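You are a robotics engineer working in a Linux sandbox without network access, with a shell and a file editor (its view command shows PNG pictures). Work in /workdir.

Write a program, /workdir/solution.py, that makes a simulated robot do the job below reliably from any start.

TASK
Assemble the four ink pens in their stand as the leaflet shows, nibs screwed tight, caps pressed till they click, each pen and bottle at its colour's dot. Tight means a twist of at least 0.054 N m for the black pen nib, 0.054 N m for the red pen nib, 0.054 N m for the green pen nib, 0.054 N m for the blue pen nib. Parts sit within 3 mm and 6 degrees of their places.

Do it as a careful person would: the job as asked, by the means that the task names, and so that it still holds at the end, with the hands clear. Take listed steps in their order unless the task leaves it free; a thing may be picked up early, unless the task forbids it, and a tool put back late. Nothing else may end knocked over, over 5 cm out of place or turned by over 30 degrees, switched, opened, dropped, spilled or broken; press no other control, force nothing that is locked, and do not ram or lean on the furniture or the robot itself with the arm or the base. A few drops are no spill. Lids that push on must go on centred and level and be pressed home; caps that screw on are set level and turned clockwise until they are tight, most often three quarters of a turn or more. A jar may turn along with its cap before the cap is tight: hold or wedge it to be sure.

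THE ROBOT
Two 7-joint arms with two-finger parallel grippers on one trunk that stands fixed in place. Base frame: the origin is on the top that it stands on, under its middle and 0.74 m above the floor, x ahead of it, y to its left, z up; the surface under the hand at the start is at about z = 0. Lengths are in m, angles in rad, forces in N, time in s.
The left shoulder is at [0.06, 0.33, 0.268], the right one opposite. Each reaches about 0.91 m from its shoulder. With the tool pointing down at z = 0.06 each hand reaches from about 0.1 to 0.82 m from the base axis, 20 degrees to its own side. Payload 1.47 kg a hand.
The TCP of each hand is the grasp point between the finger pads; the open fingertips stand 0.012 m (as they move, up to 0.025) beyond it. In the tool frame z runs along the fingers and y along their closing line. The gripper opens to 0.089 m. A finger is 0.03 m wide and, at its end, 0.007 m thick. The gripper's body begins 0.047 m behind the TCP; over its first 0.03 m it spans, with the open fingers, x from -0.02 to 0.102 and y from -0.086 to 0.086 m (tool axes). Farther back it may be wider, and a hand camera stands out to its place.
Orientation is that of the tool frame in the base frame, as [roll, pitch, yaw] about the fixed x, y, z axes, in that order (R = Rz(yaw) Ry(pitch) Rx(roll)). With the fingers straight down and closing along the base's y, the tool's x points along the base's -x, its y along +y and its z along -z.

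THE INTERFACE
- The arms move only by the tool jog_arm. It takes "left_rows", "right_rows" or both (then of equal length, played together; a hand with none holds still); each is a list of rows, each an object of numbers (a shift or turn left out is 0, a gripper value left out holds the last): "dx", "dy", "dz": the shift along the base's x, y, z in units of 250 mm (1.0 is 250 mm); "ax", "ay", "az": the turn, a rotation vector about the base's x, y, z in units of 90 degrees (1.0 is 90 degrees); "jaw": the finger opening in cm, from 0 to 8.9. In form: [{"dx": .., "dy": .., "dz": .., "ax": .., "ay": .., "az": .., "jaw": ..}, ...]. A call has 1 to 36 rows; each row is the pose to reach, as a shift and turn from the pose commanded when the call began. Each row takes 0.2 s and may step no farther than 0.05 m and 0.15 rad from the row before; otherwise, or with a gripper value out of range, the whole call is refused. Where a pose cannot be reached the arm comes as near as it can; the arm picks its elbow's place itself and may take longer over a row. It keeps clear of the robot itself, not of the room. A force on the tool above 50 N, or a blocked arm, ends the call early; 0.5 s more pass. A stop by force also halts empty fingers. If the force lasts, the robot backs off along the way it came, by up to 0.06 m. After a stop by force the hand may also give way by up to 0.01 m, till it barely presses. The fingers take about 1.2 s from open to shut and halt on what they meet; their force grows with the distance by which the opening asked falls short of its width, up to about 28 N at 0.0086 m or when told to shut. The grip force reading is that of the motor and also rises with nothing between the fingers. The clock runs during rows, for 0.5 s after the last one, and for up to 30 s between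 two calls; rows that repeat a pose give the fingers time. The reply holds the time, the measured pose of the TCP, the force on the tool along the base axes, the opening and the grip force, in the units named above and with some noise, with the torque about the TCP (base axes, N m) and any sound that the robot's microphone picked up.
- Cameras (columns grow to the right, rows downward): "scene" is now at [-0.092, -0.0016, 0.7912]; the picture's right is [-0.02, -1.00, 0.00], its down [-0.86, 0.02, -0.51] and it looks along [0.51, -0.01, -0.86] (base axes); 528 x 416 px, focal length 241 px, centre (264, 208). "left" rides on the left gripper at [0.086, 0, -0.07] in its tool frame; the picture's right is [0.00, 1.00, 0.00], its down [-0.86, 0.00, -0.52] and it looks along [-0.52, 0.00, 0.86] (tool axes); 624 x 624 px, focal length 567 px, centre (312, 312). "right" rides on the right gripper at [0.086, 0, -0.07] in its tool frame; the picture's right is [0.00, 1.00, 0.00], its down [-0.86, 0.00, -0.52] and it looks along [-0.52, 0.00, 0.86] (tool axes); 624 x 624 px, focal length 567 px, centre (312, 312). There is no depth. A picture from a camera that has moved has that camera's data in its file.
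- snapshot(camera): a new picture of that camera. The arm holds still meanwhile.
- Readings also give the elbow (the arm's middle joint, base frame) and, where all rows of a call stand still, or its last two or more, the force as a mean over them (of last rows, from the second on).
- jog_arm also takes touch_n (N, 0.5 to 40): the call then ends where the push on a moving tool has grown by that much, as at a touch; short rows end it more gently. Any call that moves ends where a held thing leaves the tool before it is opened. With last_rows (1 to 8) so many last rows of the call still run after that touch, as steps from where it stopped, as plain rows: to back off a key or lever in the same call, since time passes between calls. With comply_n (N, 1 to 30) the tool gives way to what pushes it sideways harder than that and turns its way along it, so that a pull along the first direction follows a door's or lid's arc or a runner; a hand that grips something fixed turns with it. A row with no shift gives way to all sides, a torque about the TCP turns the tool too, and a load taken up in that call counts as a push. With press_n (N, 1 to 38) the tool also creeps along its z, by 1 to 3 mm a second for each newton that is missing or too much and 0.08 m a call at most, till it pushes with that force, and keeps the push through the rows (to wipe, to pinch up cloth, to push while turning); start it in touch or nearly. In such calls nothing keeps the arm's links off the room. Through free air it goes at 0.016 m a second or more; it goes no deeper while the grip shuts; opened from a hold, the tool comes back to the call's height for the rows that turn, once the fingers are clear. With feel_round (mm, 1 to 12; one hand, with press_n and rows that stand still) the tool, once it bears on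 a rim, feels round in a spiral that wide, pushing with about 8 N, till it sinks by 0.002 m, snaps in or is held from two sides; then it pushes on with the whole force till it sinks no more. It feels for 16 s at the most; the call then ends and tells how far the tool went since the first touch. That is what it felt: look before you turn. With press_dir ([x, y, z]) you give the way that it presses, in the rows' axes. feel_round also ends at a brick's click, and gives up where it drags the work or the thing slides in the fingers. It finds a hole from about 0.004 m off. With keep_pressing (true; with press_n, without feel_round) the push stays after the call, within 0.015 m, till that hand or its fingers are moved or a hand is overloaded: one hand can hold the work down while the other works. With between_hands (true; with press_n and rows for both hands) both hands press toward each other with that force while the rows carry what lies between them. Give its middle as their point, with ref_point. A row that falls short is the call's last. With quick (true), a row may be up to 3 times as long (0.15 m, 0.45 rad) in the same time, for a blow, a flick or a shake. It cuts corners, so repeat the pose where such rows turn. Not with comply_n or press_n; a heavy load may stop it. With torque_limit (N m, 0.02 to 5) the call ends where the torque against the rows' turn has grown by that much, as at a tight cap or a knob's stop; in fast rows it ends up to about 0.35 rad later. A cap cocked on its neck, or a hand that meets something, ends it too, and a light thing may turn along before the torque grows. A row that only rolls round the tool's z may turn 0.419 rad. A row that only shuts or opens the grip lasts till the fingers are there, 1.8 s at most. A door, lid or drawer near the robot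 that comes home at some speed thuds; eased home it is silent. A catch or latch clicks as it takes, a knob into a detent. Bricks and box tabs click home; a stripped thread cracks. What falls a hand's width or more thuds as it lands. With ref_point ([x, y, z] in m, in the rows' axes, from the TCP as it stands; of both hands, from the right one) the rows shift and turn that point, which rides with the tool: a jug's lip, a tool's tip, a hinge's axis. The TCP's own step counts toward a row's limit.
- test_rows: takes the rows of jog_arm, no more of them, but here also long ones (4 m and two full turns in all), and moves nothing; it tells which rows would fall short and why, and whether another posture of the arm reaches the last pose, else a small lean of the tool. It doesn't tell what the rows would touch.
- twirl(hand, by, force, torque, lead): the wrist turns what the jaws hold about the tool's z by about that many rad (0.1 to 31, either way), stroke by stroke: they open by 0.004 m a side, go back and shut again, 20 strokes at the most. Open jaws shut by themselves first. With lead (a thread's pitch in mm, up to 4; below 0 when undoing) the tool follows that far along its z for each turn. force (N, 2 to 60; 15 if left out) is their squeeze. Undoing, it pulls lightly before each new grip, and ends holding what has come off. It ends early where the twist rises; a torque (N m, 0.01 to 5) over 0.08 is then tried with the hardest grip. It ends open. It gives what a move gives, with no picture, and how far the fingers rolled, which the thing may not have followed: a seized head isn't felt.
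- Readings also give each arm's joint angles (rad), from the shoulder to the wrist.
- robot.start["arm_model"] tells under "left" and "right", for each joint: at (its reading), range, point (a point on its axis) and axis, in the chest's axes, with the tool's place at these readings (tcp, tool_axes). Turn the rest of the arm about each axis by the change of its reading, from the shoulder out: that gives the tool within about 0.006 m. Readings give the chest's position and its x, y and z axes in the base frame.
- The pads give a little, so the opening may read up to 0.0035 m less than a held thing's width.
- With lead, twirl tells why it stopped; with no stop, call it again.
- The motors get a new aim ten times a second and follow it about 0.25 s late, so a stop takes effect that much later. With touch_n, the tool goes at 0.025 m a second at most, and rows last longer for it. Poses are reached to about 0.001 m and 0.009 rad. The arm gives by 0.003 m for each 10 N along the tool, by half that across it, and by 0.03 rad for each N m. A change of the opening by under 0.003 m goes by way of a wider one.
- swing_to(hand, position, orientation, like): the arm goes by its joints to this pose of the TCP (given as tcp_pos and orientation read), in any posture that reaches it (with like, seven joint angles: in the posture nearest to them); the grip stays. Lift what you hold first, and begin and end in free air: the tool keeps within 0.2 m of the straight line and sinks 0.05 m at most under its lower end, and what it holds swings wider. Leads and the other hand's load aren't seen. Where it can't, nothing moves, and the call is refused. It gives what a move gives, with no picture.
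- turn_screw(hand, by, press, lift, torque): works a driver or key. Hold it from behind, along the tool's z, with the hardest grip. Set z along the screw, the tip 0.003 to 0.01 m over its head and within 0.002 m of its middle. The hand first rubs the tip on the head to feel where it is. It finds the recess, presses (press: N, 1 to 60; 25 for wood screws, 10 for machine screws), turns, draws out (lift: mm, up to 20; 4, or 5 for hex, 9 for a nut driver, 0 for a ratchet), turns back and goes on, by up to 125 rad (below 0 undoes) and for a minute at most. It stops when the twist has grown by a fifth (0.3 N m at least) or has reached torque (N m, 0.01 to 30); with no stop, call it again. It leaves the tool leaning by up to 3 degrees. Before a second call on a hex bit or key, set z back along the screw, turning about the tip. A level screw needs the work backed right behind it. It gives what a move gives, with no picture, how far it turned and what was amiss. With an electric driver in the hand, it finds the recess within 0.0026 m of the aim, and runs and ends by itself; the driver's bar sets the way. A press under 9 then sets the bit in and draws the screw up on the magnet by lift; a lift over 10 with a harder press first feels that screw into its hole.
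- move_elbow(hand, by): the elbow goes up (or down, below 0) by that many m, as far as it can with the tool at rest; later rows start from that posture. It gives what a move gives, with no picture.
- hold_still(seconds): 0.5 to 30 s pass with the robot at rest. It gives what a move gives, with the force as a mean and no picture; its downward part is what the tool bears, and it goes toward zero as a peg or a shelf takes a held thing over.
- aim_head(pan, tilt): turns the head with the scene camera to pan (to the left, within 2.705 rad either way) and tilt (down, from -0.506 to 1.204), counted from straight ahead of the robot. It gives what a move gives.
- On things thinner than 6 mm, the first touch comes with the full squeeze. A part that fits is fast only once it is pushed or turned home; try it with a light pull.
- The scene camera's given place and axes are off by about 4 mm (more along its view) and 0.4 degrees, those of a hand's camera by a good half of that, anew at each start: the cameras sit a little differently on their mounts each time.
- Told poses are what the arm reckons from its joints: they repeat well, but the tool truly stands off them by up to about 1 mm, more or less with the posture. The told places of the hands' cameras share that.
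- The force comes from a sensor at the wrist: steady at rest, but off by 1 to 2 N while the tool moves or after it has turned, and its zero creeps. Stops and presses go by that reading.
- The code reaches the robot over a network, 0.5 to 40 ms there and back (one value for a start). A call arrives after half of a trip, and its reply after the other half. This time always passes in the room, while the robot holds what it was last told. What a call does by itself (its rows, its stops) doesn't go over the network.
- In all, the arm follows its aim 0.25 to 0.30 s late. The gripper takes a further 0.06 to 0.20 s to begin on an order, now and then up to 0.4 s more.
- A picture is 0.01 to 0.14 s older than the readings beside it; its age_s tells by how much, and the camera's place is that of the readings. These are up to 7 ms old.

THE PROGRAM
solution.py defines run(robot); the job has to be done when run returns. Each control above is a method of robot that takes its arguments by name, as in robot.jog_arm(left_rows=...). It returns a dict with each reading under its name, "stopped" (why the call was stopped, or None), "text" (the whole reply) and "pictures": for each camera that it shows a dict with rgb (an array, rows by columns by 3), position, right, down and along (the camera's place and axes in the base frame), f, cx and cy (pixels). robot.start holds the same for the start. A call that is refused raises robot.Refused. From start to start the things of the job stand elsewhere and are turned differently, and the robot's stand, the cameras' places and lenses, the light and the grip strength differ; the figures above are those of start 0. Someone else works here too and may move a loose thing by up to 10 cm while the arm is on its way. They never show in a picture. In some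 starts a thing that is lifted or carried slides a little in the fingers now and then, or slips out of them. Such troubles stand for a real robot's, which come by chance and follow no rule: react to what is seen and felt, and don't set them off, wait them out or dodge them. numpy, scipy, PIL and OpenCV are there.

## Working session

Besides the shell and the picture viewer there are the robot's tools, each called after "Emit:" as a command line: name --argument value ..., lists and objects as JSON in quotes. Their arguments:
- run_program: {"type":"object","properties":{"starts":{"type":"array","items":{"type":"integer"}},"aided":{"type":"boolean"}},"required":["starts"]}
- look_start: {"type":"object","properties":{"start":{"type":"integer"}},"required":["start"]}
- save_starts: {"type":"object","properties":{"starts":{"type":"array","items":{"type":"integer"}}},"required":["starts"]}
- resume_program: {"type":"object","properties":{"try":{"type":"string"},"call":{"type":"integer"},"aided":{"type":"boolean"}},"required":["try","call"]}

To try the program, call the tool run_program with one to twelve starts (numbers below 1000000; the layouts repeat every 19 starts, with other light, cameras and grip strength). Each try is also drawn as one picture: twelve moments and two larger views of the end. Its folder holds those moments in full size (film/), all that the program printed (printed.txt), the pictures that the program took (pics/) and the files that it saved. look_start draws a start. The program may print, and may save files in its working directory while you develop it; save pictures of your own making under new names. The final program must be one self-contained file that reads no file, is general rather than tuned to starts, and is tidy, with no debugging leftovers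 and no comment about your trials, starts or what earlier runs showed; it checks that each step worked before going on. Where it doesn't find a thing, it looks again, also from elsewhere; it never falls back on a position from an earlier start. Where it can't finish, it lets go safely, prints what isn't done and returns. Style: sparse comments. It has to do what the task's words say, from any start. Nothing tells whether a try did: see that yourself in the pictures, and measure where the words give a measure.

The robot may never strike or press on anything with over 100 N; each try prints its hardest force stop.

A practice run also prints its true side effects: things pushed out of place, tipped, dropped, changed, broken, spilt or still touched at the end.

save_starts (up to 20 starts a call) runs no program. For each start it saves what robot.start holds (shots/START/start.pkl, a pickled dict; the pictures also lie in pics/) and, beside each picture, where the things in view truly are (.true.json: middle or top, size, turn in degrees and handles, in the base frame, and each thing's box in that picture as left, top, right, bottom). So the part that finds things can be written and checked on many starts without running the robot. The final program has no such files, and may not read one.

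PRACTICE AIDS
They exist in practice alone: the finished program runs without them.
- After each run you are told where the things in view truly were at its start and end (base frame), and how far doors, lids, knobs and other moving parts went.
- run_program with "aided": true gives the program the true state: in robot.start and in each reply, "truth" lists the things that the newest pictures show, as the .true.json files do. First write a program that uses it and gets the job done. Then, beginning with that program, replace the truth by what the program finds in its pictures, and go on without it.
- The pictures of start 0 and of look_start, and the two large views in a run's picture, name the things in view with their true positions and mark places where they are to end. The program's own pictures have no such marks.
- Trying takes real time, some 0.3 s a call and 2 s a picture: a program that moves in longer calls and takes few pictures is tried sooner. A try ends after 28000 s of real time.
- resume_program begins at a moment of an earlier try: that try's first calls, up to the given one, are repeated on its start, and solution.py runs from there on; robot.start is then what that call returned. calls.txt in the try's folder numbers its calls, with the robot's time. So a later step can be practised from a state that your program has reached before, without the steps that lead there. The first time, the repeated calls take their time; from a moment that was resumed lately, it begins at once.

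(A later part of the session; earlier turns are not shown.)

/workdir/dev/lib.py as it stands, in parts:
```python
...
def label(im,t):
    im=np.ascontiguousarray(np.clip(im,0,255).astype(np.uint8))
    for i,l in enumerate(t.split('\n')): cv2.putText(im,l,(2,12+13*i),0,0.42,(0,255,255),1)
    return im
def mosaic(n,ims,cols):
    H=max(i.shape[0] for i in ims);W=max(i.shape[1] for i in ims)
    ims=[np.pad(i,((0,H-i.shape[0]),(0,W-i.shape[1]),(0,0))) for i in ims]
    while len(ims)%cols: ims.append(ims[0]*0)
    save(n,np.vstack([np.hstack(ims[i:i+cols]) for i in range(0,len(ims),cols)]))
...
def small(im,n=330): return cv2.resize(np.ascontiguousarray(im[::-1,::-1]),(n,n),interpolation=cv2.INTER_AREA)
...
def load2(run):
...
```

```bash
cd /workdir && cat dev/src/20_picture.py dev/x_log.py dev/lib.py dev/t17.py dev/ed.py dev/lg.sh dev/h.py; cat dev/x_force.py
```

```text
# ---------------------------------------------------------------- pictures

def ramp(value, zero, one):
    return np.clip((value - zero) / (one - zero), 0, 1)


def fill(canvas, pixels, value):
    cv2.fillConvexPoly(canvas, np.round(np.clip(pixels, -9000, 9000) * 16).astype(np.int32), value, shift=4)


def sample(image, pixels, outside=0.0):
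    pixels = np.asarray(pixels, np.float32)
    flat = pixels.reshape(-1, pixels.shape[-2], 2)
    values = cv2.remap(image, flat, None, cv2.INTER_LINEAR, borderMode=cv2.BORDER_CONSTANT,
                       borderValue=(outside,) * 3)
    return values.reshape(pixels.shape[:-1] + image.shape[2:])


def paint_maps(image, clear):
    """How much each pixel of a white-balanced image looks like each paint, from 0 to 1."""
    warm = clear & (image[..., 0] > 1.1 * image[..., 2])
    r, g, b = np.moveaxis(np.log(image / np.median(np.append(image[warm, 0], 120)) + 0.05), -1, 0)
    light = np.maximum(np.maximum(r, g), b)
    # Shade is reddish here, so warmth is taken net of brightness.
    magenta, warmth = r + b - 2 * g, r - b + 0.5 * light
    maps = {"red": ramp(magenta, 0.25, 0.45) * ramp(warmth, 0.55, 0.85),
            "green": ramp(magenta + 0.12 * warmth, -0.12, -0.3),
            "blue": ramp(b - r + 0.4 * magenta, 0.15, 0.35) * ramp(b - g, 0.12, 0.25)}
    plain = 1 - np.maximum.reduce(list(maps.values()))
    maps["black"] = plain * ramp(light + 0.7 * warmth, -0.25, -0.55)
    maps["sepia"] = plain * ramp(warmth, 0.4, 0.6) * ramp(magenta, 0.0, 0.08) * ramp(light, -0.15, -0.35)
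    maps["wood"] = plain * ramp(warmth, 0.38, 0.5) * ramp(magenta, 0.16, 0.08) * ramp(r - b, 0.35, 0.5)
    maps["white"] = plain * ramp(r - b + 0.3 * np.minimum(light, 0), 0.15, 0.08) * ramp(light, -0.45, -0.2)
    maps["dark"] = np.minimum(maps["black"] + maps["sepia"], 1)
    return {name: value.astype(np.float32) for name, value in maps.items()}


class Picture:
    """A hand camera's picture with its pose (x right, y down, z along the view)."""

    def __init__(self, data, arm):
        self.side, self.tool, self.opening = arm.side, arm.told, arm.opening
        axes = np.array([data["right"], data["down"], data["along"]], float).T
        # The camera's place is taken from the tool's reading, so that both share one bias.
        self.told = Pose(self.tool(CAMERA_AT), Rotation.from_matrix(axes).as_matrix())
        self.focal = data["f"]
        self.centre = np.array([data["cx"], data["cy"]]) - 0.5
        self.image = cv2.GaussianBlur(np.asarray(data["rgb"], np.float32), (0, 0), 0.8)
        self.correct(arm)

    def correct(self, arm):
        """Applies the arm's calibration and masks its fingers."""
        self.pose = (self.told @ arm.mount).shifted(arm.offset)
        self.white, self.paints = arm.white, None
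        self.clear = np.ones(self.image.shape[:2], np.float32)
        tool = self.tool.shifted(arm.offset)
        for box in finger_boxes(self.opening):
            pixels = self.project(tool(box_corners(box))).astype(np.float32)
            fill(self.clear, cv2.convexHull(pixels)[:, 0], 0)
        margin = 9 if arm.calibrated else 41
        self.clear = cv2.erode(self.clear, np.ones((margin, margin), np.uint8))

    def project(self, points):
        seen = (np.asarray(points) - self.pose.p) @ self.pose.R
        return self.centre + self.focal * seen[..., :2] / np.maximum(seen[..., 2:], 0.01)

    def on_plane(self, pixels, z):
        flat = (np.asarray(pixels, float) - self.centre) / self.focal
        rays = np.concatenate([flat, np.ones(flat.shape[:-1] + (1,))], -1) @ self.pose.R.T
        return self.pose.p + rays * (z - self.pose.p[2]) / np.minimum(rays[..., 2:], -0.02)

    def shows(self, points):
        return sample(self.clear, self.project(np.atleast_2d(points))) > 0.99

    def scale(self, point):
        """Pixels to the metre at this point."""
        return self.focal / max((point - self.pose.p) @ self.pose.axis, 0.01)

    def paint(self, name):
        if self.paints is None:
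            self.paints = paint_maps(self.image / self.white.astype(np.float32), self.clear > 0)
        return self.paints[name]


def edge_profiles(picture, pixels, normals, reach):
    """The edge strength along each normal, in half pixels from -reach to reach."""
    steps = np.arange(-reach - 1, reach + 1.01, 0.5)
    across = pixels[:, None] + steps[:, None] * normals[:, None]
    sideways = normals[:, None, ::-1] * [1, -1]
    colours = sum(sample(picture.image, across + k * sideways) for k in (-1.2, 0, 1.2)) / 3
    slope = np.linalg.norm(colours[:, 4:] - colours[:, :-4], axis=-1)
    brightness = gaussian_filter1d(colours.mean(-1), 24, axis=1)[:, 2:-2]
    clear = sample(picture.clear, across) > 0.99
    return slope / (brightness + 30) * (clear[:, 4:] & clear[:, :-4])


def nearest_peaks(profiles, reach, expected, spread):
    """For each profile the place (pixels) and the weight of the likeliest edge near the expected one."""
    a, b, c = profiles[:, :-2], profiles[:, 1:-1], profiles[:, 2:]
    places = np.arange(1, profiles.shape[1] - 1) / 2 - reach + 0.25 * (a - c) / np.minimum(a - 2 * b + c, -1e-6)
    weights = ramp(b, 0.03, 0.16) * ((b >= a) & (b > c) & (a > 0) & (c > 0))
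    weights *= b / np.maximum(maximum_filter1d(b, 13, axis=1), 1e-6)
    best = (weights * np.exp(-0.5 * np.minimum(((places - expected[:, None]) / spread) ** 2, 50))).argmax(1)
    rows = np.arange(len(best))
    return np.where(weights[rows, best] > 0, places[rows, best], expected), weights[rows, best]


def fit_edges(shape, pictures, place, spread, reaches=(14, 5, 3), hide=(), above=-1.0, noise=1.5):
    """Fits place(x, picture), a pose of the shape, to the pictures' edges.

    x starts at zero and is expected within `spread`. Returns x and the share of the edges that was found.
    """
    spread = np.asarray(spread, float)
    x = np.zeros(len(spread))
    random = np.random.default_rng(0)
    support = 0.0
    for reach in reaches:
        slopes, profiles = [], []
        for picture in pictures:
            pose = place(x * spread, picture)
            points, normals = shape.edges(picture, pose)
            spots = pose(points)
            shown = picture.shows(spots) & ~hidden(picture, spots, hide) & (spots[:, 2] > above)
            if shown.sum() < 6:
                continue
            points, normals = points[shown], normals[shown]
            pixels = picture.project(pose(points))
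            moved = [picture.project(place((x + step) * spread, picture)(points)) for step in 1e-3 * np.eye(len(x))]
            slopes.append(((np.array(moved) - pixels) * normals).sum(-1).T / 1e-3)
            profiles.append(edge_profiles(picture, pixels, normals, reach))
        if not slopes:
            return x * spread, 0.0
        slopes, profiles = np.vstack(slopes), np.vstack(profiles)
        step = coarse_step(slopes, profiles, reach, x, random) if reach > 6 else np.zeros(len(x))
        for width in (2.0, 1.5, 1.0, 0.7, 0.7):
            found, weights = nearest_peaks(profiles, reach, slopes @ step, 1.5 * width)
            trust = weights / (1 + ((found - slopes @ step) / width) ** 2) ** 2 / noise ** 2
            weighted = slopes.T * trust
            step = np.linalg.solve(weighted @ slopes + np.eye(len(x)), weighted @ found - x)
        x = x + step
        support = float(np.mean(ramp(weights, 0, 0.4) * (np.abs(found - slopes @ step) < 1.5)))
    return x * spread, support


def coarse_step(slopes, profiles, reach, x, random):
    """A random search, narrowing by rounds, for the step that puts most edge points on edges."""
    strength = ramp(profiles, 0.03, 0.25) * profiles / np.maximum(maximum_filter1d(profiles, 13, axis=1), 1e-6)
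    rows = np.arange(len(slopes))
    sizes, ways = np.linalg.eigh(slopes.T @ slopes / len(slopes))
    steps = np.zeros((1, len(x)))
    for scatter, blur in ((reach / 2, reach / 3), (reach / 4, reach / 5), (reach / 8, 2.0), (0.7, 1.2)):
        smooth = np.pad(gaussian_filter1d(strength, blur, axis=1), ((0, 0), (1, 1)))
        widths = np.minimum(scatter / np.sqrt(len(x) * np.maximum(sizes, 1e-9)), 2.4 * scatter / reach)
        tries = steps[random.integers(len(steps), size=150 * len(x))]
        steps = np.vstack([steps, tries + random.normal(size=tries.shape) * widths @ ways.T])
        columns = np.clip(np.round(2 * (steps @ slopes.T + reach)) + 1, 0, smooth.shape[1] - 1).astype(int)
        merit = smooth[rows, columns].mean(1) - 0.003 * ((steps + x) ** 2).sum(1)
        steps = steps[np.argsort(-merit)[:12]]
    return steps[0]


def hidden(picture, points, parts):
    """Which points lie behind one of these parts."""
    behind = np.zeros(len(points), bool)
    rays = points - picture.pose.p
    ranges = np.linalg.norm(rays, axis=1)
    for part in parts:
        heights = np.linspace(0.08, 0.92, 9) * part.shape.length
        radii = np.interp(heights, *part.shape.profile.T) + 1.5 * MM
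        centres = part.pose.p + np.outer(heights, part.pose.axis) - picture.pose.p
        along = unit(rays) @ centres.T
        aside = (centres ** 2).sum(1) - along ** 2
        behind |= ((aside < radii ** 2) & (along < ranges[:, None])).any(1)
    return behind




import pickle, time, traceback
np.set_printoptions(precision=2,suppress=True,linewidth=250)
_LOG=open('log.txt','w'); _S=dict(n=0,t=0,truth={},pics=[],job=None,hist=[])
def _fmt(a):
    if isinstance(a,Part): return f"{a.colour}-{a.kind}@{np.round(a.middle*1000,1)} t{np.degrees(np.arccos(np.clip(a.pose.axis[2],-1,1))):.0f}"
    if isinstance(a,(float,np.floating)): return f"{a:.3f}"
    if isinstance(a,tuple): return '('+' '.join(map(_fmt,a))+')'
    return str(a).replace('\n',' | ')
def note(*a): print(f"{_S['n']:4d} {_S['t']:6.1f}",*map(_fmt,a),file=_LOG,flush=True)
_call=Link.call
def _logged(self,control,**k):
    r=_call(self,control,**k); _S['n']+=1; _S['t']=self.readings.get('t',0); job=_S['job']
    if _S['t']>_S.get('limit',2200): raise SystemExit('dev time limit')
    extra=[l for l in r.get('text','').split('\n') if l.startswith('heard')]
    if extra or (r.get('stopped') and 'as much as was asked' not in r['stopped']): note('  !',control,extra,r.get('stopped'))
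    if control=='move_elbow': note('  elbow',k,self.readings[k['hand']+'_joint angles'])
    for t in r.get('truth',[]) if control=='snapshot' else []:
        o=_S['truth'].get(t['name'])
        if o and ('holder' in t['name'] or 'leaflet' in t['name']) and norm(np.subtract(o['centre'],t['centre']))>0.002: note('  MOVED',t['name'],o['centre'],t['centre'],o['yaw'],t['yaw'])
        _S['truth'][t['name']]=t
    _S['hist'].append((_S['n'],control,{a:b for a,b in k.items() if 'rows' not in a},{a:b for a,b in r.items() if a not in('pictures','truth')}))
    if control=='snapshot' and k['camera']!='scene':
        arm=job.arms[k['camera']=='right']; d=dict(r['pictures'][arm.side]); d['rgb']=cv2.imencode('.png',np.asarray(d['rgb'],np.uint8))[1]
        sc=job.scene; P=lambda q:(q.p,q.R)
        _S['pics'].append(dict(n=_S['n'],side=arm.side,data=d,p=arm.told.p,R=arm.told.R,opening=arm.opening,truth=r.get('truth'),held=arm.held and (arm.held.key,P(arm.held.pose)),
            scene=sc and dict(fix={n:P(q) for n,q in sc.fixtures.items()},parts={n:P(q.pose) for n,q in sc.parts.items()},seated=set(sc.seated),places=sc.places)))
        if arm.held and r.get('truth'):
            for t in r['truth']:
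                w=t['name'].split()
                if w[-1]==arm.held.kind and w[0]==arm.held.colour.replace('white','pen'):
                    note('  true in hand',(arm.pose.inverse()(t['centre'])-arm.held.middle)*1000,'tilt',t['tilt'])
    return r
Link.call=_logged
def _name(key): return {'sepia':'sepia ink bottle','white':'pen cleaner bottle'}.get(key[1]) or f"{key[1]} {'ink' if key[0]=='cartridge' else 'pen'} {key[0]}"
_fetch=Job.fetch
def _fetch2(self,part):
    t=_S['truth'].get(_name(part.key))
    if t and (not part.upright or t['tilt']>5 or norm(part.middle-t['centre'])>0.004): note(' FETCH',part,'true',(t['centre']-part.middle)*1000,t['tilt'],t['yaw'],np.degrees(bearing(part.pose.axis)))
    return _fetch(self,part)
Job.fetch=_fetch2
_print=print
def print(*a,**k):
    if k or str(a[0]).startswith(('Not','The')): _print(*a,**k)
def run(robot):
    job=_S['job']=Job(robot); t0=time.time()
    try: job.work()
    except Exception: note(traceback.format_exc()); raise
    finally:
        note('END done',job.scene and len(job.scene.seated),'real',time.time()-t0,'cpu',time.process_time())
        pickle.dump(dict(pics=_S['pics'],truth=_S['truth'],hist=_S['hist'],start={k:v for k,v in robot.start.items() if k!='pictures'},**{a.side:dict(mp=a.mount.p,mR=a.mount.R,offset=a.offset,white=a.white) for a in job.arms}),open('data.pkl','wb'))
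import glob,pickle,json,types,sys,time
def note(*a): pass
for _f in sorted(glob.glob('/workdir/dev/src/[0-9]*.py')): exec(compile(open(_f).read(),_f,'exec'))
np.set_printoptions(precision=2,suppress=True,linewidth=200)
def save(n,im): cv2.imwrite(f'/workdir/pics/{n}.png',np.ascontiguousarray(np.clip(im,0,255).astype(np.uint8)[:,:,::-1]))
def overlay(pic,items,size=400,pad=20,gamma=0.7,centre=None):
    px=[pic.project(p(s.edges(pic,p)[0])) for s,p in items]
    a=np.vstack(px if centre is None else px[:centre]);c=(a.min(0)+a.max(0))/2;h=min(np.ptp(a,axis=0).max()/2+pad,330);k=size/2/h
    M=np.array([[-k,0,size/2+k*c[0]],[0,-k,size/2+k*c[1]]])
    im=cv2.warpAffine((255*(pic.image/255)**gamma*(0.75+0.25*pic.clear[...,None])).astype(np.uint8),M,(size,size),flags=cv2.INTER_CUBIC)
    for q in np.vstack(px):
        u=M@[*q,1]
        if abs(u).max()<5000: cv2.circle(im,tuple(np.round(u*16).astype(int)),10,(255,255,0),-1,cv2.LINE_AA,4)
    return im
def label(im,t):
    im=np.ascontiguousarray(np.clip(im,0,255).astype(np.uint8))
    for i,l in enumerate(t.split('\n')): cv2.putText(im,l,(2,12+13*i),0,0.42,(0,255,255),1)
    return im
def mosaic(n,ims,cols):
    H=max(i.shape[0] for i in ims);W=max(i.shape[1] for i in ims)
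    ims=[np.pad(i,((0,H-i.shape[0]),(0,W-i.shape[1]),(0,0))) for i in ims]
    while len(ims)%cols: ims.append(ims[0]*0)
    save(n,np.vstack([np.hstack(ims[i:i+cols]) for i in range(0,len(ims),cols)]))
def load(run):
    D=pickle.load(open(run+'/data.pkl','rb'));P=[]
    for e in D['pics']:
        if e['side']=='scene': p=Picture(e['data'])
        else:
            c=D[e['side']]
            p=Picture(e['data'],types.SimpleNamespace(side=e['side'],mount=Pose(c['mp'],c['mR']),offset=c['offset'],white=c['white'],calibrated=True,opening=e['opening'],told=Pose(e['p'],e['R']),held=None))
        p.tag,p.side,p.truth=e['tag'],e['side'],e.get('truth');P.append(p)
    return P,D['truth'],Pose(*D['stand'])
RUNS=sorted(glob.glob('/workdir/runs/00[78]_*'),key=lambda r:int(r.split('start')[1]))
def keyof(name):
    w=name.split()
    if w[-1]=='bottle': return ('bottle','sepia' if w[0]=='sepia' else 'white')
    return (w[-1],w[0]) if w[-1] in SHAPES else None
def true_parts(T):
    out={}
    for n,t in (T.items() if isinstance(T,dict) else [(t['name'],t) for t in T]):
        k=keyof(n)
        if k and t['tilt']<5: out[k]=Part(*k,level(*t['centre'][:2],t['foot_top_z'][0],np.radians(t['yaw']+90)))
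    return out
PAL={'red':(255,0,0),'green':(0,220,0),'blue':(0,0,255),'black':(0,0,0),'wood':(230,190,60),'sepia':(200,0,200),'white':(255,255,255)}
def paints(p):
    o=np.full(p.image.shape,128.,np.float32)
    for k,c in PAL.items(): m=p.paint(k)[...,None]; o=o*(1-m)+m*np.array(c,np.float32)
    return o*p.clear[...,None]+(1-p.clear[...,None])*np.array([60,90,90],np.float32)
def small(im,n=330): return cv2.resize(np.ascontiguousarray(im[::-1,::-1]),(n,n),interpolation=cv2.INTER_AREA)
def full_truth(r,T):
    for f in glob.glob('/workdir/shots/%d/pics/*.true.json'%(int(r.split('start')[1])%19)):
        j=json.load(open(f))
        for t in (j if isinstance(j,list) else j['things']): T.setdefault(t['name'],t)
    return T
def compare(found,T,quiet=False):
    TK={keyof(n):t for n,t in T.items() if keyof(n)};o=[]
    for k,(sc,su,p) in found.items():
        t=TK.get(k);e=norm(p.middle-t['centre'])*1000 if t else -1
        tl=np.degrees(np.arccos(np.clip(p.pose.axis[2],-1,1)))
        bad=t is None or e>4 or abs(tl-t['tilt'])>8
        if bad or not quiet: o.append(f"{'**' if bad else ''}{k[1][:3]}-{k[0][:3]} {sc:.2f}/{su:.2f} e{e:.0f}"+(f" t{tl:.0f}/{t and t['tilt']}" if tl>5 or (t and t['tilt']>5) else ''))
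    return '; '.join(o)
def load2(run):
    run=glob.glob(f'/workdir/runs/{run}')[0] if not run.startswith('/') else run
    D=pickle.load(open(run+'/data.pkl','rb'));E={e['n']:e for e in D['pics']}
    D['b']={}
    for side in ('left','right'):
        es=[e for e in E.values() if e['side']==side]
        b=D['b'][side]=np.mean([e['data']['position']-e['p']-e['R']@CAMERA_AT for e in es],0)*(int(run.split('/')[-1][:3])<=16) if es else 0
        for e in es: e['p']=e['p']+b
    def get(n):
        e=E[n];c=D[e['side']];d=dict(e['data']);d['rgb']=cv2.imdecode(d['rgb'],1)
        p=Picture(d,types.SimpleNamespace(side=e['side'],mount=Pose(c['mp'],c['mR']),offset=c['offset'],white=c['white'],calibrated=True,opening=e['opening'],told=Pose(e['p'],e['R']),held=None))
        p.n=n;p.truth=e['truth'];p.T=p.tool.shifted(c['offset']);p.held=e['held'] and Part(*e['held'][0],Pose(*e['held'][1]))
        if e['scene']:
            s=e['scene'];S=p.scene=Scene(None);S.fixtures={k:Pose(*v) for k,v in s['fix'].items()};S.parts={k:Part(*k,Pose(*v)) for k,v in s['parts'].items()};S.seated=s['seated'];S.places=s['places']
        return p
    return D,E,get
# collect first in-hand picture per pick with the relative truth
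from lib import *
def name(key): return {'sepia':'sepia ink bottle','white':'pen cleaner bottle'}.get(key[1]) or f"{key[1]} {'ink' if key[0]=='cartridge' else 'pen'} {key[0]}"
def cases(pattern):
  for run in sorted(glob.glob('/workdir/runs/'+pattern)):
    D,E,get=load2(run); last=None
    ns=sorted(E); S=get(ns[-1]).scene
    offs=[np.array(t['centre'])-(S.stand([0,S.places[t['name'].split()[0]],0])+[0,0,0.02]) for n in ns for t in E[n]['truth'] or [] if t['name'].endswith('pen barrel')]
    offs=np.array([o for o in offs if norm(o)<0.004]); off=offs.mean(0)
    prev=None
    for n in ns:
        e=E[n]
        if e['held'] and not (prev and prev['held']):
            p=get(n); t=[t for t in p.truth if t['name']==name(p.held.key)]
            if t:
                x,su=fit_edges(STAND,[p],lambda x,_:p.scene.stand.shifted(x),np.array([0.6,0.6,0.2])*MM,(5,3),p.scene.parts.values())
                p.true=np.array(t[0]['centre'])-off*[1,1,0]+x*[1,1,0]; p.tilt=t[0]['tilt']; p.run=run.split('/')[-1]; p.before=get(prev['n'])
                p.held=p.held.placed(p.held.pose.shifted(-D['b'][p.side]@p.before.T.R*[1,0,1]))
                yield p
        prev=e
def err(p,held): return (p.true-p.T(held.middle))@yawed(yaw_and_lean(p.T)[0])*1000
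if __name__=='__main__':
    R={}
    for p in cases('015_*'):
        job=Job.__new__(Job); arm=types.SimpleNamespace(held=p.held,pose=p.T,opening=p.opening,holds=True)
        try: job.refit_held(arm,p)
        except Trouble: continue
        R.setdefault(p.held.kind,[]).append(np.r_[err(p,p.held),err(p,arm.held),p.tilt,norm(yaw_and_lean(p.T)[1]),int(p.run.split('start')[1]),p.n])
    for k,v in R.items():
        v=np.array(v); print(k,len(v),'mean',v[:,:6].mean(0),'sd',v[:,:6].std(0))
        if 0: print(np.round(v,1))
        else: print(np.round(v[(np.abs(v[:,[0,3]])>1.2).any(1)],1))
def sub(f,a,b):
    f='/workdir/dev/src/'+[n for n in __import__('os').listdir('/workdir/dev/src') if n.startswith(f)][0] if len(f)==2 else f
    s=open(f).read(); assert s.count(a)==1,(f,a,s.count(a)); open(f,'w').write(s.replace(a,b))
#!/bin/bash
# lg.sh run from to [pattern-to-drop]
awk -v a=$2 -v b=$3 '$1>=a && $1<=b' /workdir/runs/$1/log.txt | grep -Ev "${4:-elbow|ADVANCE|drift}" | sed -E 's/; the commanded pose is now the measured one//; s/the twist at the wrist rose to the torque asked for/TWIST/; s/ +/ /g; s/([0-9]\.[0-9][0-9])[0-9]+/\1/g' | cut -c1-${W:-140}
# h.py run side from to : poses and joints
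from lib import *
D=pickle.load(open(f'/workdir/runs/{sys.argv[1]}/data.pkl','rb')); s=sys.argv[2]
for n,c,k,r in D['hist']:
    if int(sys.argv[3])<=n<=int(sys.argv[4]) and s+'_tcp_pos' in r:
        T=Pose(np.array(r[s+'_tcp_pos']),Rotation.from_euler('xyz',r[s+'_orientation']).as_matrix()); y,l=yaw_and_lean(T)
        ex=[x for x in r['text'].split('\n') if 'allow a turn' not in x and not x.startswith(('left_','right_','t:','chest','head'))]
        print(' '.join(f"{n} {c} {list(k.values())} {np.round(T.p*1000)} y{y:.2f} ax{T.axis} J{np.array(r[s+'_joint angles'])} F{np.array(r[s+'_ft_force'])} o{r[s+'_opening']*1000:.0f} {str(ex).replace('out of reach, approached as far as the arm can','')[:150]}".split()))

# forced drops, no screwing or pressing
_F=dict(rng=None,done=set(),P=0.5)
_follow=Arm.follow
def _dropping(self,poses,jaw=None,**o):
    if self.held and len(poses)>6 and not o and self.held.key not in _F['done']:
        if _F['rng'] is None: _F['rng']=np.random.default_rng(int(abs(self.mount.p[0])*1e9))
        _F['done'].add(self.held.key)
        if _F['rng'].random()<_F['P']:
            k=int(_F['rng'].integers(2,min(len(poses),33))); rows=self.rows(poses[:k+2])
            for j,r in enumerate(rows[self.side+'_rows']): r['jaw']=0 if j<k-1 else self.held.shape.width*100+0.8
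            self.link.call('jog_arm',**rows); self.forget_aim(); note('FORCED',self.held.key,poses[k](self.held.middle)*1000)
            return dict(stopped='forced')
    return _follow(self,poses,jaw,**o)
Arm.follow=_dropping
SEATS['nib']=Seat(104,89.4,89.4,86); SEATS['cap']=Seat(131,88,88,86)
Job.screw=lambda self,arm,key: self.fastened.add(key)
Job.press=lambda self,arm,key,c,f: self.fastened.add(key)
Job.fasten=lambda self,key: self.fastened.add(key)
ROUNDS=1; ATTEMPTS=6
_step=Job.step
def _step2(self,kind):
    order=list(SEATS); i=order.index(kind)
    for key in sorted((k for k in ALL_PARTS if k[0]==kind),key=lambda k:-self.scene.places[k[1]]):
        if i in (0,4) or (order[i-1],key[1]) in self.scene.seated:
            self.install(key,0)
            if key not in self.scene.seated: note('FAILED',key)
    return True
Job.step=_step2
```

```bash
cd /workdir && cat dev/src/35_parts.py; ls runs | tail -30; df -h /workdir | tail -1
```

```text
def find_holders(pictures):
    """The wooden rack and peg board, as far as the pictures show them; their heights tell them apart."""
    found = {}
    woods = [picture.paint("wood") for picture in pictures]
    layers = [(rectangle(-62, 62, -112, 112) * MM, -1.5), (HOLDER_OUTLINE, 1)]
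    view, shown = top_view(pictures, woods, BOARD_TOP)
    while len(found) < 2 and (view > 0.5).sum() * CELL ** 2 > 0.006:
        near = cv2.dilate(cv2.erode((view > 0.5).astype(np.uint8), np.ones((9, 9))), np.ones((41, 41))) > 0
        score, guess = best_match(view, shown & near, layers, np.radians(np.arange(0, 180, 3)), BOARD_TOP)
        if score < 0.35:
            break
        fits = []
        for name, top in HOLDER_TOPS.items():
            start = level(*guess.p[:2], top, guess.yaw)
            x, support = fit_edges(HOLDER, pictures, lambda x, _: nudged(start, x), [0.008, 0.008, 0.0005, 0.04],
                                   (24, 10, 4, 3))
            fits.append((support, name, nudged(start, x)))
        support, name, pose = max(fits, key=lambda fit: fit[0])
        corners = np.any([picture.shows(pose(HOLDER_OUTLINE)) for picture in pictures], 0)
        if support > 0.45 and corners.sum() >= 2:
            found.setdefault(name, pose)
        fill(view, (guess(1.2 * HOLDER_OUTLINE) - TABLE_CELLS[0, 0])[:, 1::-1] / CELL, 0)
    return found


def climb(merit, starts, spread, rounds=5, count=60):
    """A random search round the best of the starts, narrowing by rounds. Returns the best row and its merit."""
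    random = np.random.default_rng(0)
    rows = np.atleast_2d(starts)
    for round_ in range(rounds + 1):
        merits = merit(rows)
        rows = rows[np.argsort(-merits)[:5]]
        if round_ < rounds:
            tries = rows[random.integers(len(rows), size=count)]
            rows = np.vstack([rows, tries + random.normal(size=tries.shape) * spread * 0.65 ** round_])
    return rows[0], float(merits.max())


def find_leaflet(pictures):
    shares, ys = np.array([0.04, 0.2, 0.45, 0.7, 0.95]), np.linspace(-0.2, 0.2, 9)
    inside = np.array([(0.139 * s, y, 0.265 * s) for s in shares for y in ys])
    outside = np.array([(-0.012, y, 0) for y in ys] + [(0.139 * s, y, 0.265 * s) for s in shares for y in (-0.222, 0.222)])

    def merit(rows):
        frames = Rotation.from_rotvec(rows[:, 2:] * UP).as_matrix()
        total = 0
        for points, sign in ((inside, 1), (outside, -1)):
            spots = points @ frames.transpose(0, 2, 1) + (rows * [1, 1, 0])[:, None]
            for picture, white in zip(pictures, whites):
                total = total + sign * sample(white, picture.project(spots)).sum(1)
        return total

    whites = [(cv2.morphologyEx(p.paint("white"), cv2.MORPH_CLOSE, np.ones((15, 15))) - 0.6) * p.clear for p in pictures]
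    grid = itertools.product(np.arange(0.3, 0.7, 0.02), np.arange(-0.4, 0.4, 0.04), np.arange(-0.8, 0.81, 0.1))
    (x, y, yaw), score = climb(merit, list(grid), [0.012, 0.03, 0.06], 7, 100)
    return level(x, y, 0, yaw) if score > 12 else None


def probes(rings, feet, axes, eye):
    """For many poses of a round piece: points inside and just outside its outline, and how fully it faces the eye."""
    sight = unit(feet + axes * rings[:, 0].mean() - eye)
    side = unit(np.cross(axes, sight))
    along = np.cross(sight, side)
    sin, cos = (axes * along).sum(1)[:, None], np.abs((axes * sight).sum(1))[:, None]

    def points(heights, aside, ahead):
        return (feet[:, None] + heights[..., None] * axes[:, None]
                + aside[..., None] * side[:, None] + ahead[..., None] * along[:, None])

    heights = np.linspace(rings[0, 0] + 1.5 * MM, rings[-1, 0] - 1.5 * MM, 6)
    radii = np.interp(heights, *rings.T)
    ends = np.repeat([-0.6, 0, 0, 0, 0, 0.6] * radii, 3)
    inside = points(np.repeat(heights, 3), np.outer(radii, [-0.6, 0, 0.6]).ravel(), ends * cos)
    angles = np.radians([-60, -25, 25, 60, 120, 155, 205, 240])
    reach = np.hypot(np.sin(angles), cos * np.cos(angles))
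    height, radius = np.moveaxis(rings[(np.stack([sin * np.cos(angles), reach], -1) @ rings.T).argmax(-1)], -1, 0)
    margin = 2.5 * MM
    beyond = points(height, (radius / reach + margin) * np.sin(angles), (radius * cos ** 2 / reach + margin) * np.cos(angles))
    beside = points(np.repeat(heights[1:-1], 2), np.tile([-1, 1], 4) * (rings[:, 1].max() + margin), 0 * cos)
    return inside, np.concatenate([beyond, beside], 1), ramp(sin[:, 0], 0.05, 0.55)


class Evidence:
    """The paints in some pictures, less the pixels that known things account for."""

    def __init__(self, pictures):
        self.pictures = pictures
        self.free = [picture.clear.copy() for picture in pictures]

    def cover(self, points):
        for picture, free in zip(self.pictures, self.free):
            ahead = points[(points - picture.pose.p) @ picture.pose.axis > 0.03]
            if len(ahead) > 2:
                fill(free, cv2.convexHull(picture.project(ahead).astype(np.float32))[:, 0], 0)

    def cover_shade(self, footprint):
        """Covers the dark seam under those sides of a block that face the camera."""
        for picture, free in zip(self.pictures, self.free):
            for a, b in zip(footprint, np.roll(footprint, -1, 0)):
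                outward = np.cross(unit(b - a), UP)
                seam = np.array([end + by for end in (a, b) for by in (4 * MM * outward, 7 * MM * UP)])
                if (picture.pose.p - a) @ outward > -0.02 and ((seam - picture.pose.p) @ picture.pose.axis).min() > 0.03:
                    fill(free, cv2.convexHull(picture.project(seam).astype(np.float32))[:, 0], 0)

    def account_for(self, part):
        for corners in part.shape.corners:
            self.cover(part.pose(corners + MM * unit(corners - corners.mean(0))))

    def likeness(self, telltales, feet, axes):
        """For many poses at once, how well the paints fill their outlines and stop there, and in how many views."""
        score, views = 0, 0
        for rings, paint, share in telltales:
            total, weight = np.zeros((2, len(feet)))
            for picture, free in zip(self.pictures, self.free):
                if not (np.abs(picture.project(feet) - picture.centre) < 1.5 * picture.centre).all(1).any():
                    continue
                inside, outside, trust = probes(rings, feet, axes, picture.pose.p)
                values = []
                for pixels in (picture.project(inside), picture.project(outside)):
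                    seen = sample(free, pixels)
                    values.append((sample(picture.paint(paint), pixels) * seen).sum(1) / (seen.sum(1) + 1e-6))
                    trust = trust * ramp(seen.mean(1), 0.15, 0.9)
                total, weight = total + (values[0] - values[1]) * trust, weight + trust
            score, views = score + share * total / (weight + 0.15), views + share * weight
        return score, views

    def blobs(self, paint):
        for picture, free in zip(self.pictures, self.free):
            mask = (cv2.blur(picture.paint(paint) * free, (5, 5)) > 0.55).astype(np.uint8)
            _, _, stats, centres = cv2.connectedComponentsWithStats(cv2.morphologyEx(mask, cv2.MORPH_OPEN, np.ones((5, 5))))
            for area, centre in zip(stats[1:, cv2.CC_STAT_AREA], centres[1:]):
                spot = picture.on_plane(centre, 0.02)
                around = picture.project(spot + np.vstack([circle(0.04, 0, 24), circle(0.06, 0, 24)]))
                off_table = sample(picture.paint("dark") * free, around).sum() > 0.4 * sample(free, around).sum()
                if 5 * MM < np.sqrt(area) / picture.scale(spot) < 60 * MM and not off_table:
                    yield picture, centre


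def telltales(kind, colour, sunk=0.0):
    """The pieces by which a part is known: their rings, their paint and their share in the verdict."""
    patches = SHAPES[kind].patches
    if kind == "bottle":
        return [(patches["black"], "black", 1.0)]
    rings = patches["ink"]
    if sunk:
        rings = np.vstack([[sunk, np.interp(sunk, *rings.T)], rings[rings[:, 0] > sunk]])
    if kind == "cartridge":
        return [(rings, "dark" if colour == "black" else colour, 0.65), (patches["white"], "white", 0.35)]
    return [(rings, colour, 1.0)]


def directions(bearings, tilts):
    return np.stack([np.cos(bearings) * np.sin(tilts), np.sin(bearings) * np.sin(tilts), np.cos(tilts)], -1)


def resting_pose(middle, height, bearing_, tilt):
    """The pose whose point at this height is at the middle; a lying barrel has a flat side down."""
    R = yawed(bearing_) @ turn([0, tilt, 0]) @ yawed(PI / 2)
    return Pose(middle - height * R[:, 2], R)


def lookalikes(part, pictures):
    """What else the part's telltale paint leaves open: a bottle's filling, or which way round a part lies."""
    if part.kind == "bottle":
        return [replace(part, colour=filling_of(part, pictures))]
    middle = part.at(part.shape.patches["ink"][[0, -1], 0].mean())
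    pivots = [part.pose.R[:, 0]] + [UP] * bool(0.1 < abs(part.pose.axis[2]) < 0.4)
    return [part] + [part.placed(part.pose.turned(PI * pivot, middle)) for pivot in pivots]


def filling_of(bottle, pictures):
    body = bottle.pose(np.vstack([circle(r * MM, z * MM, 12) for r, z in ((15, 44), (15, 38), (15, 5))]))
    brown = np.concatenate([sample(p.paint("sepia"), p.project(body))[p.shows(body)] for p in pictures])
    return "sepia" if brown.sum() > 0.12 * len(brown) else "white"


007_start9
008_start1
008_start10
008_start11
008_start13
008_start14
008_start15
008_start5
008_start6
008_start7
008_start8
009_start0
010_start0
011_start1
012_start0
012_start1
012_start10
012_start14
013_start2
013_start3
013_start4
014_start16
015_start0
015_start10
015_start14
015_start16
015_start4
015_start8
016_start10
016_start14
/dev/vda        252G  3.9G   78G   5% /
```

```bash
cd /workdir && grep -n "TROUBLE\|FETCH" runs/015_start0/log.txt | cut -c1-170; echo; grep -n "TROUBLE\|FETCH" runs/015_start14/log.txt | cut -c1-170
```

```text
175: 230  695.7  FETCH black-cap@[ 291.4 -315.6    9.8] t90 true [-0.41  1.59  0.17] 90 82.000 171.803
180: 240  718.8 TROUBLE (cap black) it had to be moved first
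187: 248  730.0  FETCH black-cap@[ 280.9 -469.1    9.9] t90 true [-0.87  1.14  0.13] 90 82.000 172.952
192: 258  751.4 TROUBLE (cap black) it had to be moved first
198: 265  761.1  FETCH black-cap@[ 280.6 -469.6    9.8] t90 true [-0.56  1.55  0.17] 90 82.000 172.952
203: 275  782.7 TROUBLE (cap black) it had to be moved first
209: 282  792.4  FETCH black-cap@[ 280.8 -469.9    9.7] t90 true [-0.79  1.95  0.27] 90 83.000 173.214
214: 292  813.8 TROUBLE (cap black) it had to be moved first
220: 299  823.5  FETCH black-cap@[ 281.8 -470.2    9.8] t90 true [-0.76  1.24  0.22] 90 82.000 173.187
225: 310  857.3 TROUBLE (cap black) it had to be moved first
277: 383  974.9  FETCH black-cap@[ 430.6 -470.3   10. ] t90 true [-1.62  1.32  0.04] 90 -8.000 82.449
307: 422 1053.6 TROUBLE (bottle white) it is no longer where it was

145: 198  494.4  FETCH green-nib@[ 275.7 -314.4    7.1] t108 true [-0.67  0.4  -0.14] 108 -12.000 67.278
149: 203  506.0 TROUBLE (nib green) the fingers did not close on it
160: 211  518.2  FETCH green-nib@[ 266.2 -314.8    7.5] t90 true [-1.2   0.85  0.51] 90 -30.000 59.742
161: 211  518.2 TROUBLE (nib green) there is no room to get at it
172: 218  529.8  FETCH green-nib@[ 266.1 -314.6    7.8] t91 true [-1.05  0.59  0.18] 90 -30.000 59.971
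173: 218  529.8 TROUBLE (nib green) there is no room to get at it
185: 226  542.0  FETCH green-nib@[ 266.1 -314.5    7.4] t91 true [-1.07  0.55  0.59] 90 -30.000 59.602
186: 226  542.0 TROUBLE (nib green) there is no room to get at it
196: 232  551.9  FETCH green-nib@[ 265.9 -314.8    7.5] t90 true [-0.93  0.79  0.5 ] 90 -30.000 60.021
197: 232  551.9 TROUBLE (nib green) there is no room to get at it
223: 261  671.2  FETCH green-nib@[ 266.  -314.7    7.5] t90 true [-1.05  0.73  0.54] 90 -30.000 60.126
287: 350  887.4 TROUBLE (cap green) it did not click
296: 365  906.9 TROUBLE (cap green) it did not click
305: 380  926.4 TROUBLE (cap green) it did not click
314: 395  946.2 TROUBLE (cap green) it did not click
323: 410  965.7 TROUBLE (cap green) it did not click
340: 434 1003.3 TROUBLE (cap blue) it did not click
349: 449 1022.8 TROUBLE (cap blue) it did not click
358: 464 1042.1 TROUBLE (cap blue) it did not click
367: 479 1061.6 TROUBLE (cap blue) it did not click
376: 494 1081.7 TROUBLE (cap blue) it did not click
385: 509 1102.5 TROUBLE (cap green) it did not click
394: 524 1122.6 TROUBLE (cap green) it did not click
403: 539 1143.8 TROUBLE (cap green) it did not click
412: 554 1162.0 TROUBLE (cap green) it did not click
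421: 569 1181.1 TROUBLE (cap green) it did not click
430: 584 1200.8 TROUBLE (cap blue) it did not click
439: 599 1219.9 TROUBLE (cap blue) it did not click
448: 614 1239.5 TROUBLE (cap blue) it did not click
457: 629 1258.5 TROUBLE (cap blue) it did not click
466: 644 1279.0 TROUBLE (cap blue) it did not click
475: 659 1297.8 TROUBLE (cap green) it did not click
484: 674 1319.1 TROUBLE (cap green) it did not click
493: 689 1340.2 TROUBLE (cap green) it did not click
502: 704 1361.0 TROUBLE (cap green) it did not click
511: 719 1384.1 TROUBLE (cap green) it did not click
520: 734 1402.4 TROUBLE (cap blue) it did not click
529: 749 1422.5 TROUBLE (cap blue) it did not click
538: 764 1444.1 TROUBLE (cap blue) it did not click
547: 779 1462.0 TROUBLE (cap blue) it did not click
556: 794 1482.8 TROUBLE (cap blue) it did not click
```

```bash
cd /workdir && W=170 dev/lg.sh 015_start0 230 260; echo ...;  W=170 dev/lg.sh 015_start0 383 410; echo; W=170 dev/lg.sh 015_start14 198 204;  W=170 dev/lg.sh 015_start14 261 290; cat dev/t14.py
```

```text
 230 695.7 seated? blue-nib@[306.1 -59.2 106.8] t0 [0.35 0.13 0.01] [ 0.96 2.06 1000. ] 0.60 0.92 1
 230 695.7 FETCH black-cap@[ 291.4 -315.6 9.8] t90 true [-0.41 1.59 0.17] 90 82.00 171.80
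 230 695.7 plans False (1.13 right 2.99 0.35) 0.03
 232 698.6 confirm black-cap@[ 291.4 -315.6 9.8] t90 [-0.23 0.2 -0.05] 0.53 1.00 0.77
 235 705.4 shut 19.20 [43. 0.05 5.42] [-0.3 -0.1 0.3]
 238 716.3 set down black-cap@[ 280.4 -469.9 11.7] t90
 240 718.8 TROUBLE (cap black) it had to be moved first
 248 730.0 spotted green-cap@[ 344.7 -399. 24.1] t0 (0.92 1.74) 0.95
 248 730.0 spotted red-cap@[ 414.4 -350.7 24. ] t0 (0.80 0.84) 0.88
 248 730.0 spotted black-cap@[ 280.9 -469.1 9.9] t90 (0.58 3.00) 0.93
 248 730.0 FETCH black-cap@[ 280.9 -469.1 9.9] t90 true [-0.87 1.14 0.13] 90 82.00 172.95
 248 730.0 plans False (0.09 right 3.01 0.00) 0.03
 250 732.7 confirm black-cap@[ 280.9 -469.1 9.9] t90 [-0.23 0.27 -0.1 ] 0.49 1.00 0.94
 253 739.5 shut 18.90 [ 6.17 0.38 16.09] [-0.5 0.3 -0.1]
 256 748.8 set down black-cap@[ 279.5 -469.6 11.4] t90
 258 751.4 TROUBLE (cap black) it had to be moved first
...
 383 974.9 spotted black-cap@[ 430.6 -470.3 10. ] t90 (0.70 3.00) 0.88
 383 974.9 FETCH black-cap@[ 430.6 -470.3 10. ] t90 true [-1.62 1.32 0.04] 90 -8.00 82.44
 383 974.9 plans True (0.29 right 1.43 0.52) 0.03
 385 980.4 confirm black-cap@[ 430.6 -470.3 10. ] t90 [ 0.01 0.14 -0.04] 0.56 1.00 0.86
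 388 987.0 shut 19.20 [24.89 0.18 37.89] [ 0.1 -0.1 0. ]
 392 998.2 true in hand [ 2.29 0.56 -1.41] tilt 0
 392 998.2 in hand [0.69 0.2 0.36] 0.04 0.68 0.62 54
 394 1004.3 lowered 87.85 86.00 [-0.3 -0.1 1.5]
 397 1007.6 seated? black-cap@[306.4 96.8 111.5] t0 [-0.2 -0.3 -0.04] [ -0.69 -0.58 1000. ] 0.59 1.00 1
 399 1010.5 seated? black-cap@[306.4 96.8 111.5] t0 [-0.25 -0.71 -0.85] [ -0.41 0.63 1000. ] 0.83 0.87 1
 403 1015.2 ! jog_arm ['heard: snap'] None
 403 1015.2 press 12 1 [307.68 98.2 158.18]
 406 1017.8 seated? black-cap@[306.4 96.8 110. ] t0 [-0.17 -0.65 -1.01] [ -0.43 0.24 1000. ] 0.85 0.88 1
 406 1017.8 plans True (1.07 right 2.70 0.00) (1.08 right -0.43 0.00) 0.04
 408 1022.5 confirm sepia-bottle@[ 355.4 -150.8 32.1] t0 [0. 0.35 0.1 ] 0.48 0.95 0.81

 198 494.4 seated? red-nib@[306.7 -53.5 106.8] t0 [ 0.15 -0.19 -0.12] [ 0.24 1.05 1000. ] 0.65 0.94 1
 198 494.4 FETCH green-nib@[ 275.7 -314.4 7.1] t108 true [-0.67 0.4 -0.14] 108 -12.00 67.27
 198 494.4 plans True (1.18 right -1.96 0.52) 0.02
 200 499.2 confirm green-nib@[ 275.7 -314.4 7.1] t108 [-0.26 0.01 0.04] 0.72 1.00 0.95
 203 506.0 shut 10.80 [-19.03 -1.39 33.12] [1.6 0.1 5.6]
 203 506.0 TROUBLE (nib green) the fingers did not close on it
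 261 671.2 spotted green-cap@[ 348.3 -441.8 35.8] t0 (0.93 2.63) 0.91
 261 671.2 spotted green-nib@[ 266. -314.7 7.5] t90 (0.88 2.72) 0.81
 261 671.2 spotted blue-cap@[ 450.9 -453.1 23.9] t0 (0.93 2.00) 1.00
 261 671.2 spotted red-cap@[ 293.3 -496.1 23.9] t0 (0.95 2.97) 0.99
 261 671.2 spotted sepia-bottle@[ 376.3 -265.4 32. ] t0 (0.90 2.56) 0.92
 261 671.2 spotted black-cap@[ 210.3 -401.4 24. ] t0 (0.84 2.29) 0.93
 261 671.2 FETCH green-nib@[ 266. -314.7 7.5] t90 true [-1.05 0.73 0.54] 90 -30.00 60.12
 261 671.2 plans True (1.72 right -2.09 0.52) 0.02
 263 674.7 confirm green-nib@[ 266. -314.7 7.5] t90 [-0.2 -0.47 0.03] 0.72 1.00 0.96
 266 681.5 shut 14.80 [-8.97 0.38 31.2 ] [ 0.1 -0.2 0.3]
 269 688.0 true in hand [-0.19 -1.98 -0.62] tilt 1
 269 688.0 in hand [ 0.23 -1.75 -0.25] 0.01 0.75 0.75 54
 271 692.1 lowered 89.91 90.26 [-1.2 -0.2 -0.9]
 274 694.9 seated? green-nib@[ 306.9 -105.5 110.3] t0 [-0.25 -0.27 -0.26] [ -1.6 2.13 1000. ] 0.43 0.93 1
 276 698.2 seated? green-nib@[ 306.9 -105.5 110.3] t0 [-0.35 -0.2 0.46] [ 0.06 -1.2 1000. ] 0.61 0.91 1
 280 772.6 ! twirl [] TWIST
 280 772.6 twirl 24 18.93 TWIST
 283 775.5 seated? green-nib@[ 306.9 -105.5 106.8] t0 [0.01 0. 0.36] [ -1.02 0.91 1000. ] 0.50 0.86 1
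 283 775.5 plans True (1.96 right 3.09 0.50) 0.03
 285 779.4 confirm black-cap@[ 210.3 -401.4 24. ] t0 [-0.88 -0.32 -0.15] 0.77 1.00 0.79
 288 785.5 shut 19.60 [16.47 -0.25 46.82] [-0.1 -0.2 -0.3]
from lib import *
import lib
for run in sys.argv[1:]:
    D,E,get=load2(run)
    class R: start=D['start']
    job=Job(R); n=[n for n in E if E[n]['scene'] and len(E[n]['scene']['parts'])>10][0]; S=job.scene=get(n).scene; o=[]
    for k in ALL_PARTS:
        t=time.time(); p=S.parts[k]; plan=job.plan_pick(p,True)
        if not plan or norm(yaw_and_lean(plan[1])[1])>0.01: o.append('%s r%.0f %s %.1fs'%(k[0][:3],1000*np.hypot(p.middle[0]-.06,abs(p.middle[1])-.33),plan and (plan[0].side[0],round(norm(yaw_and_lean(plan[1])[1]),2)),time.time()-t))
        S.put(job.as_seated(k))
    print(run,'; '.join(o))
    P=[get(m) for m in E if m<n][-5:-2]; S.parts={}; t=time.time(); print(len(S.spot_parts(P,(),('cap','black'))),time.time()-t)
    S.parts={}
    for k in (('cap','black'),('nib','black')):
      for r in (0.09,0.097,0.11):
        t=time.time();plan=job.plan_pick(Part(*k,level(0.06+r,-0.33,0)),True); print(k,r,plan and yaw_and_lean(plan[1]),round(time.time()-t,1))
```

```bash
cd /workdir/dev && cat > t18.py <<'E'
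from lib import *
ims=[]
D,E,get=load2('015_start14')
for n in sorted(E):
    if 196<=n<=211: ims.append(label(small(get(n).image,400),f'14:{n}'))
D,E,get=load2('015_start0')
for n in sorted(E):
    if 230<=n<=235: ims.append(label(small(get(n).image,400),f'0:{n}'))
mosaic('a',ims,3)
E
python3 t18.py
```

```text
(no output)
```

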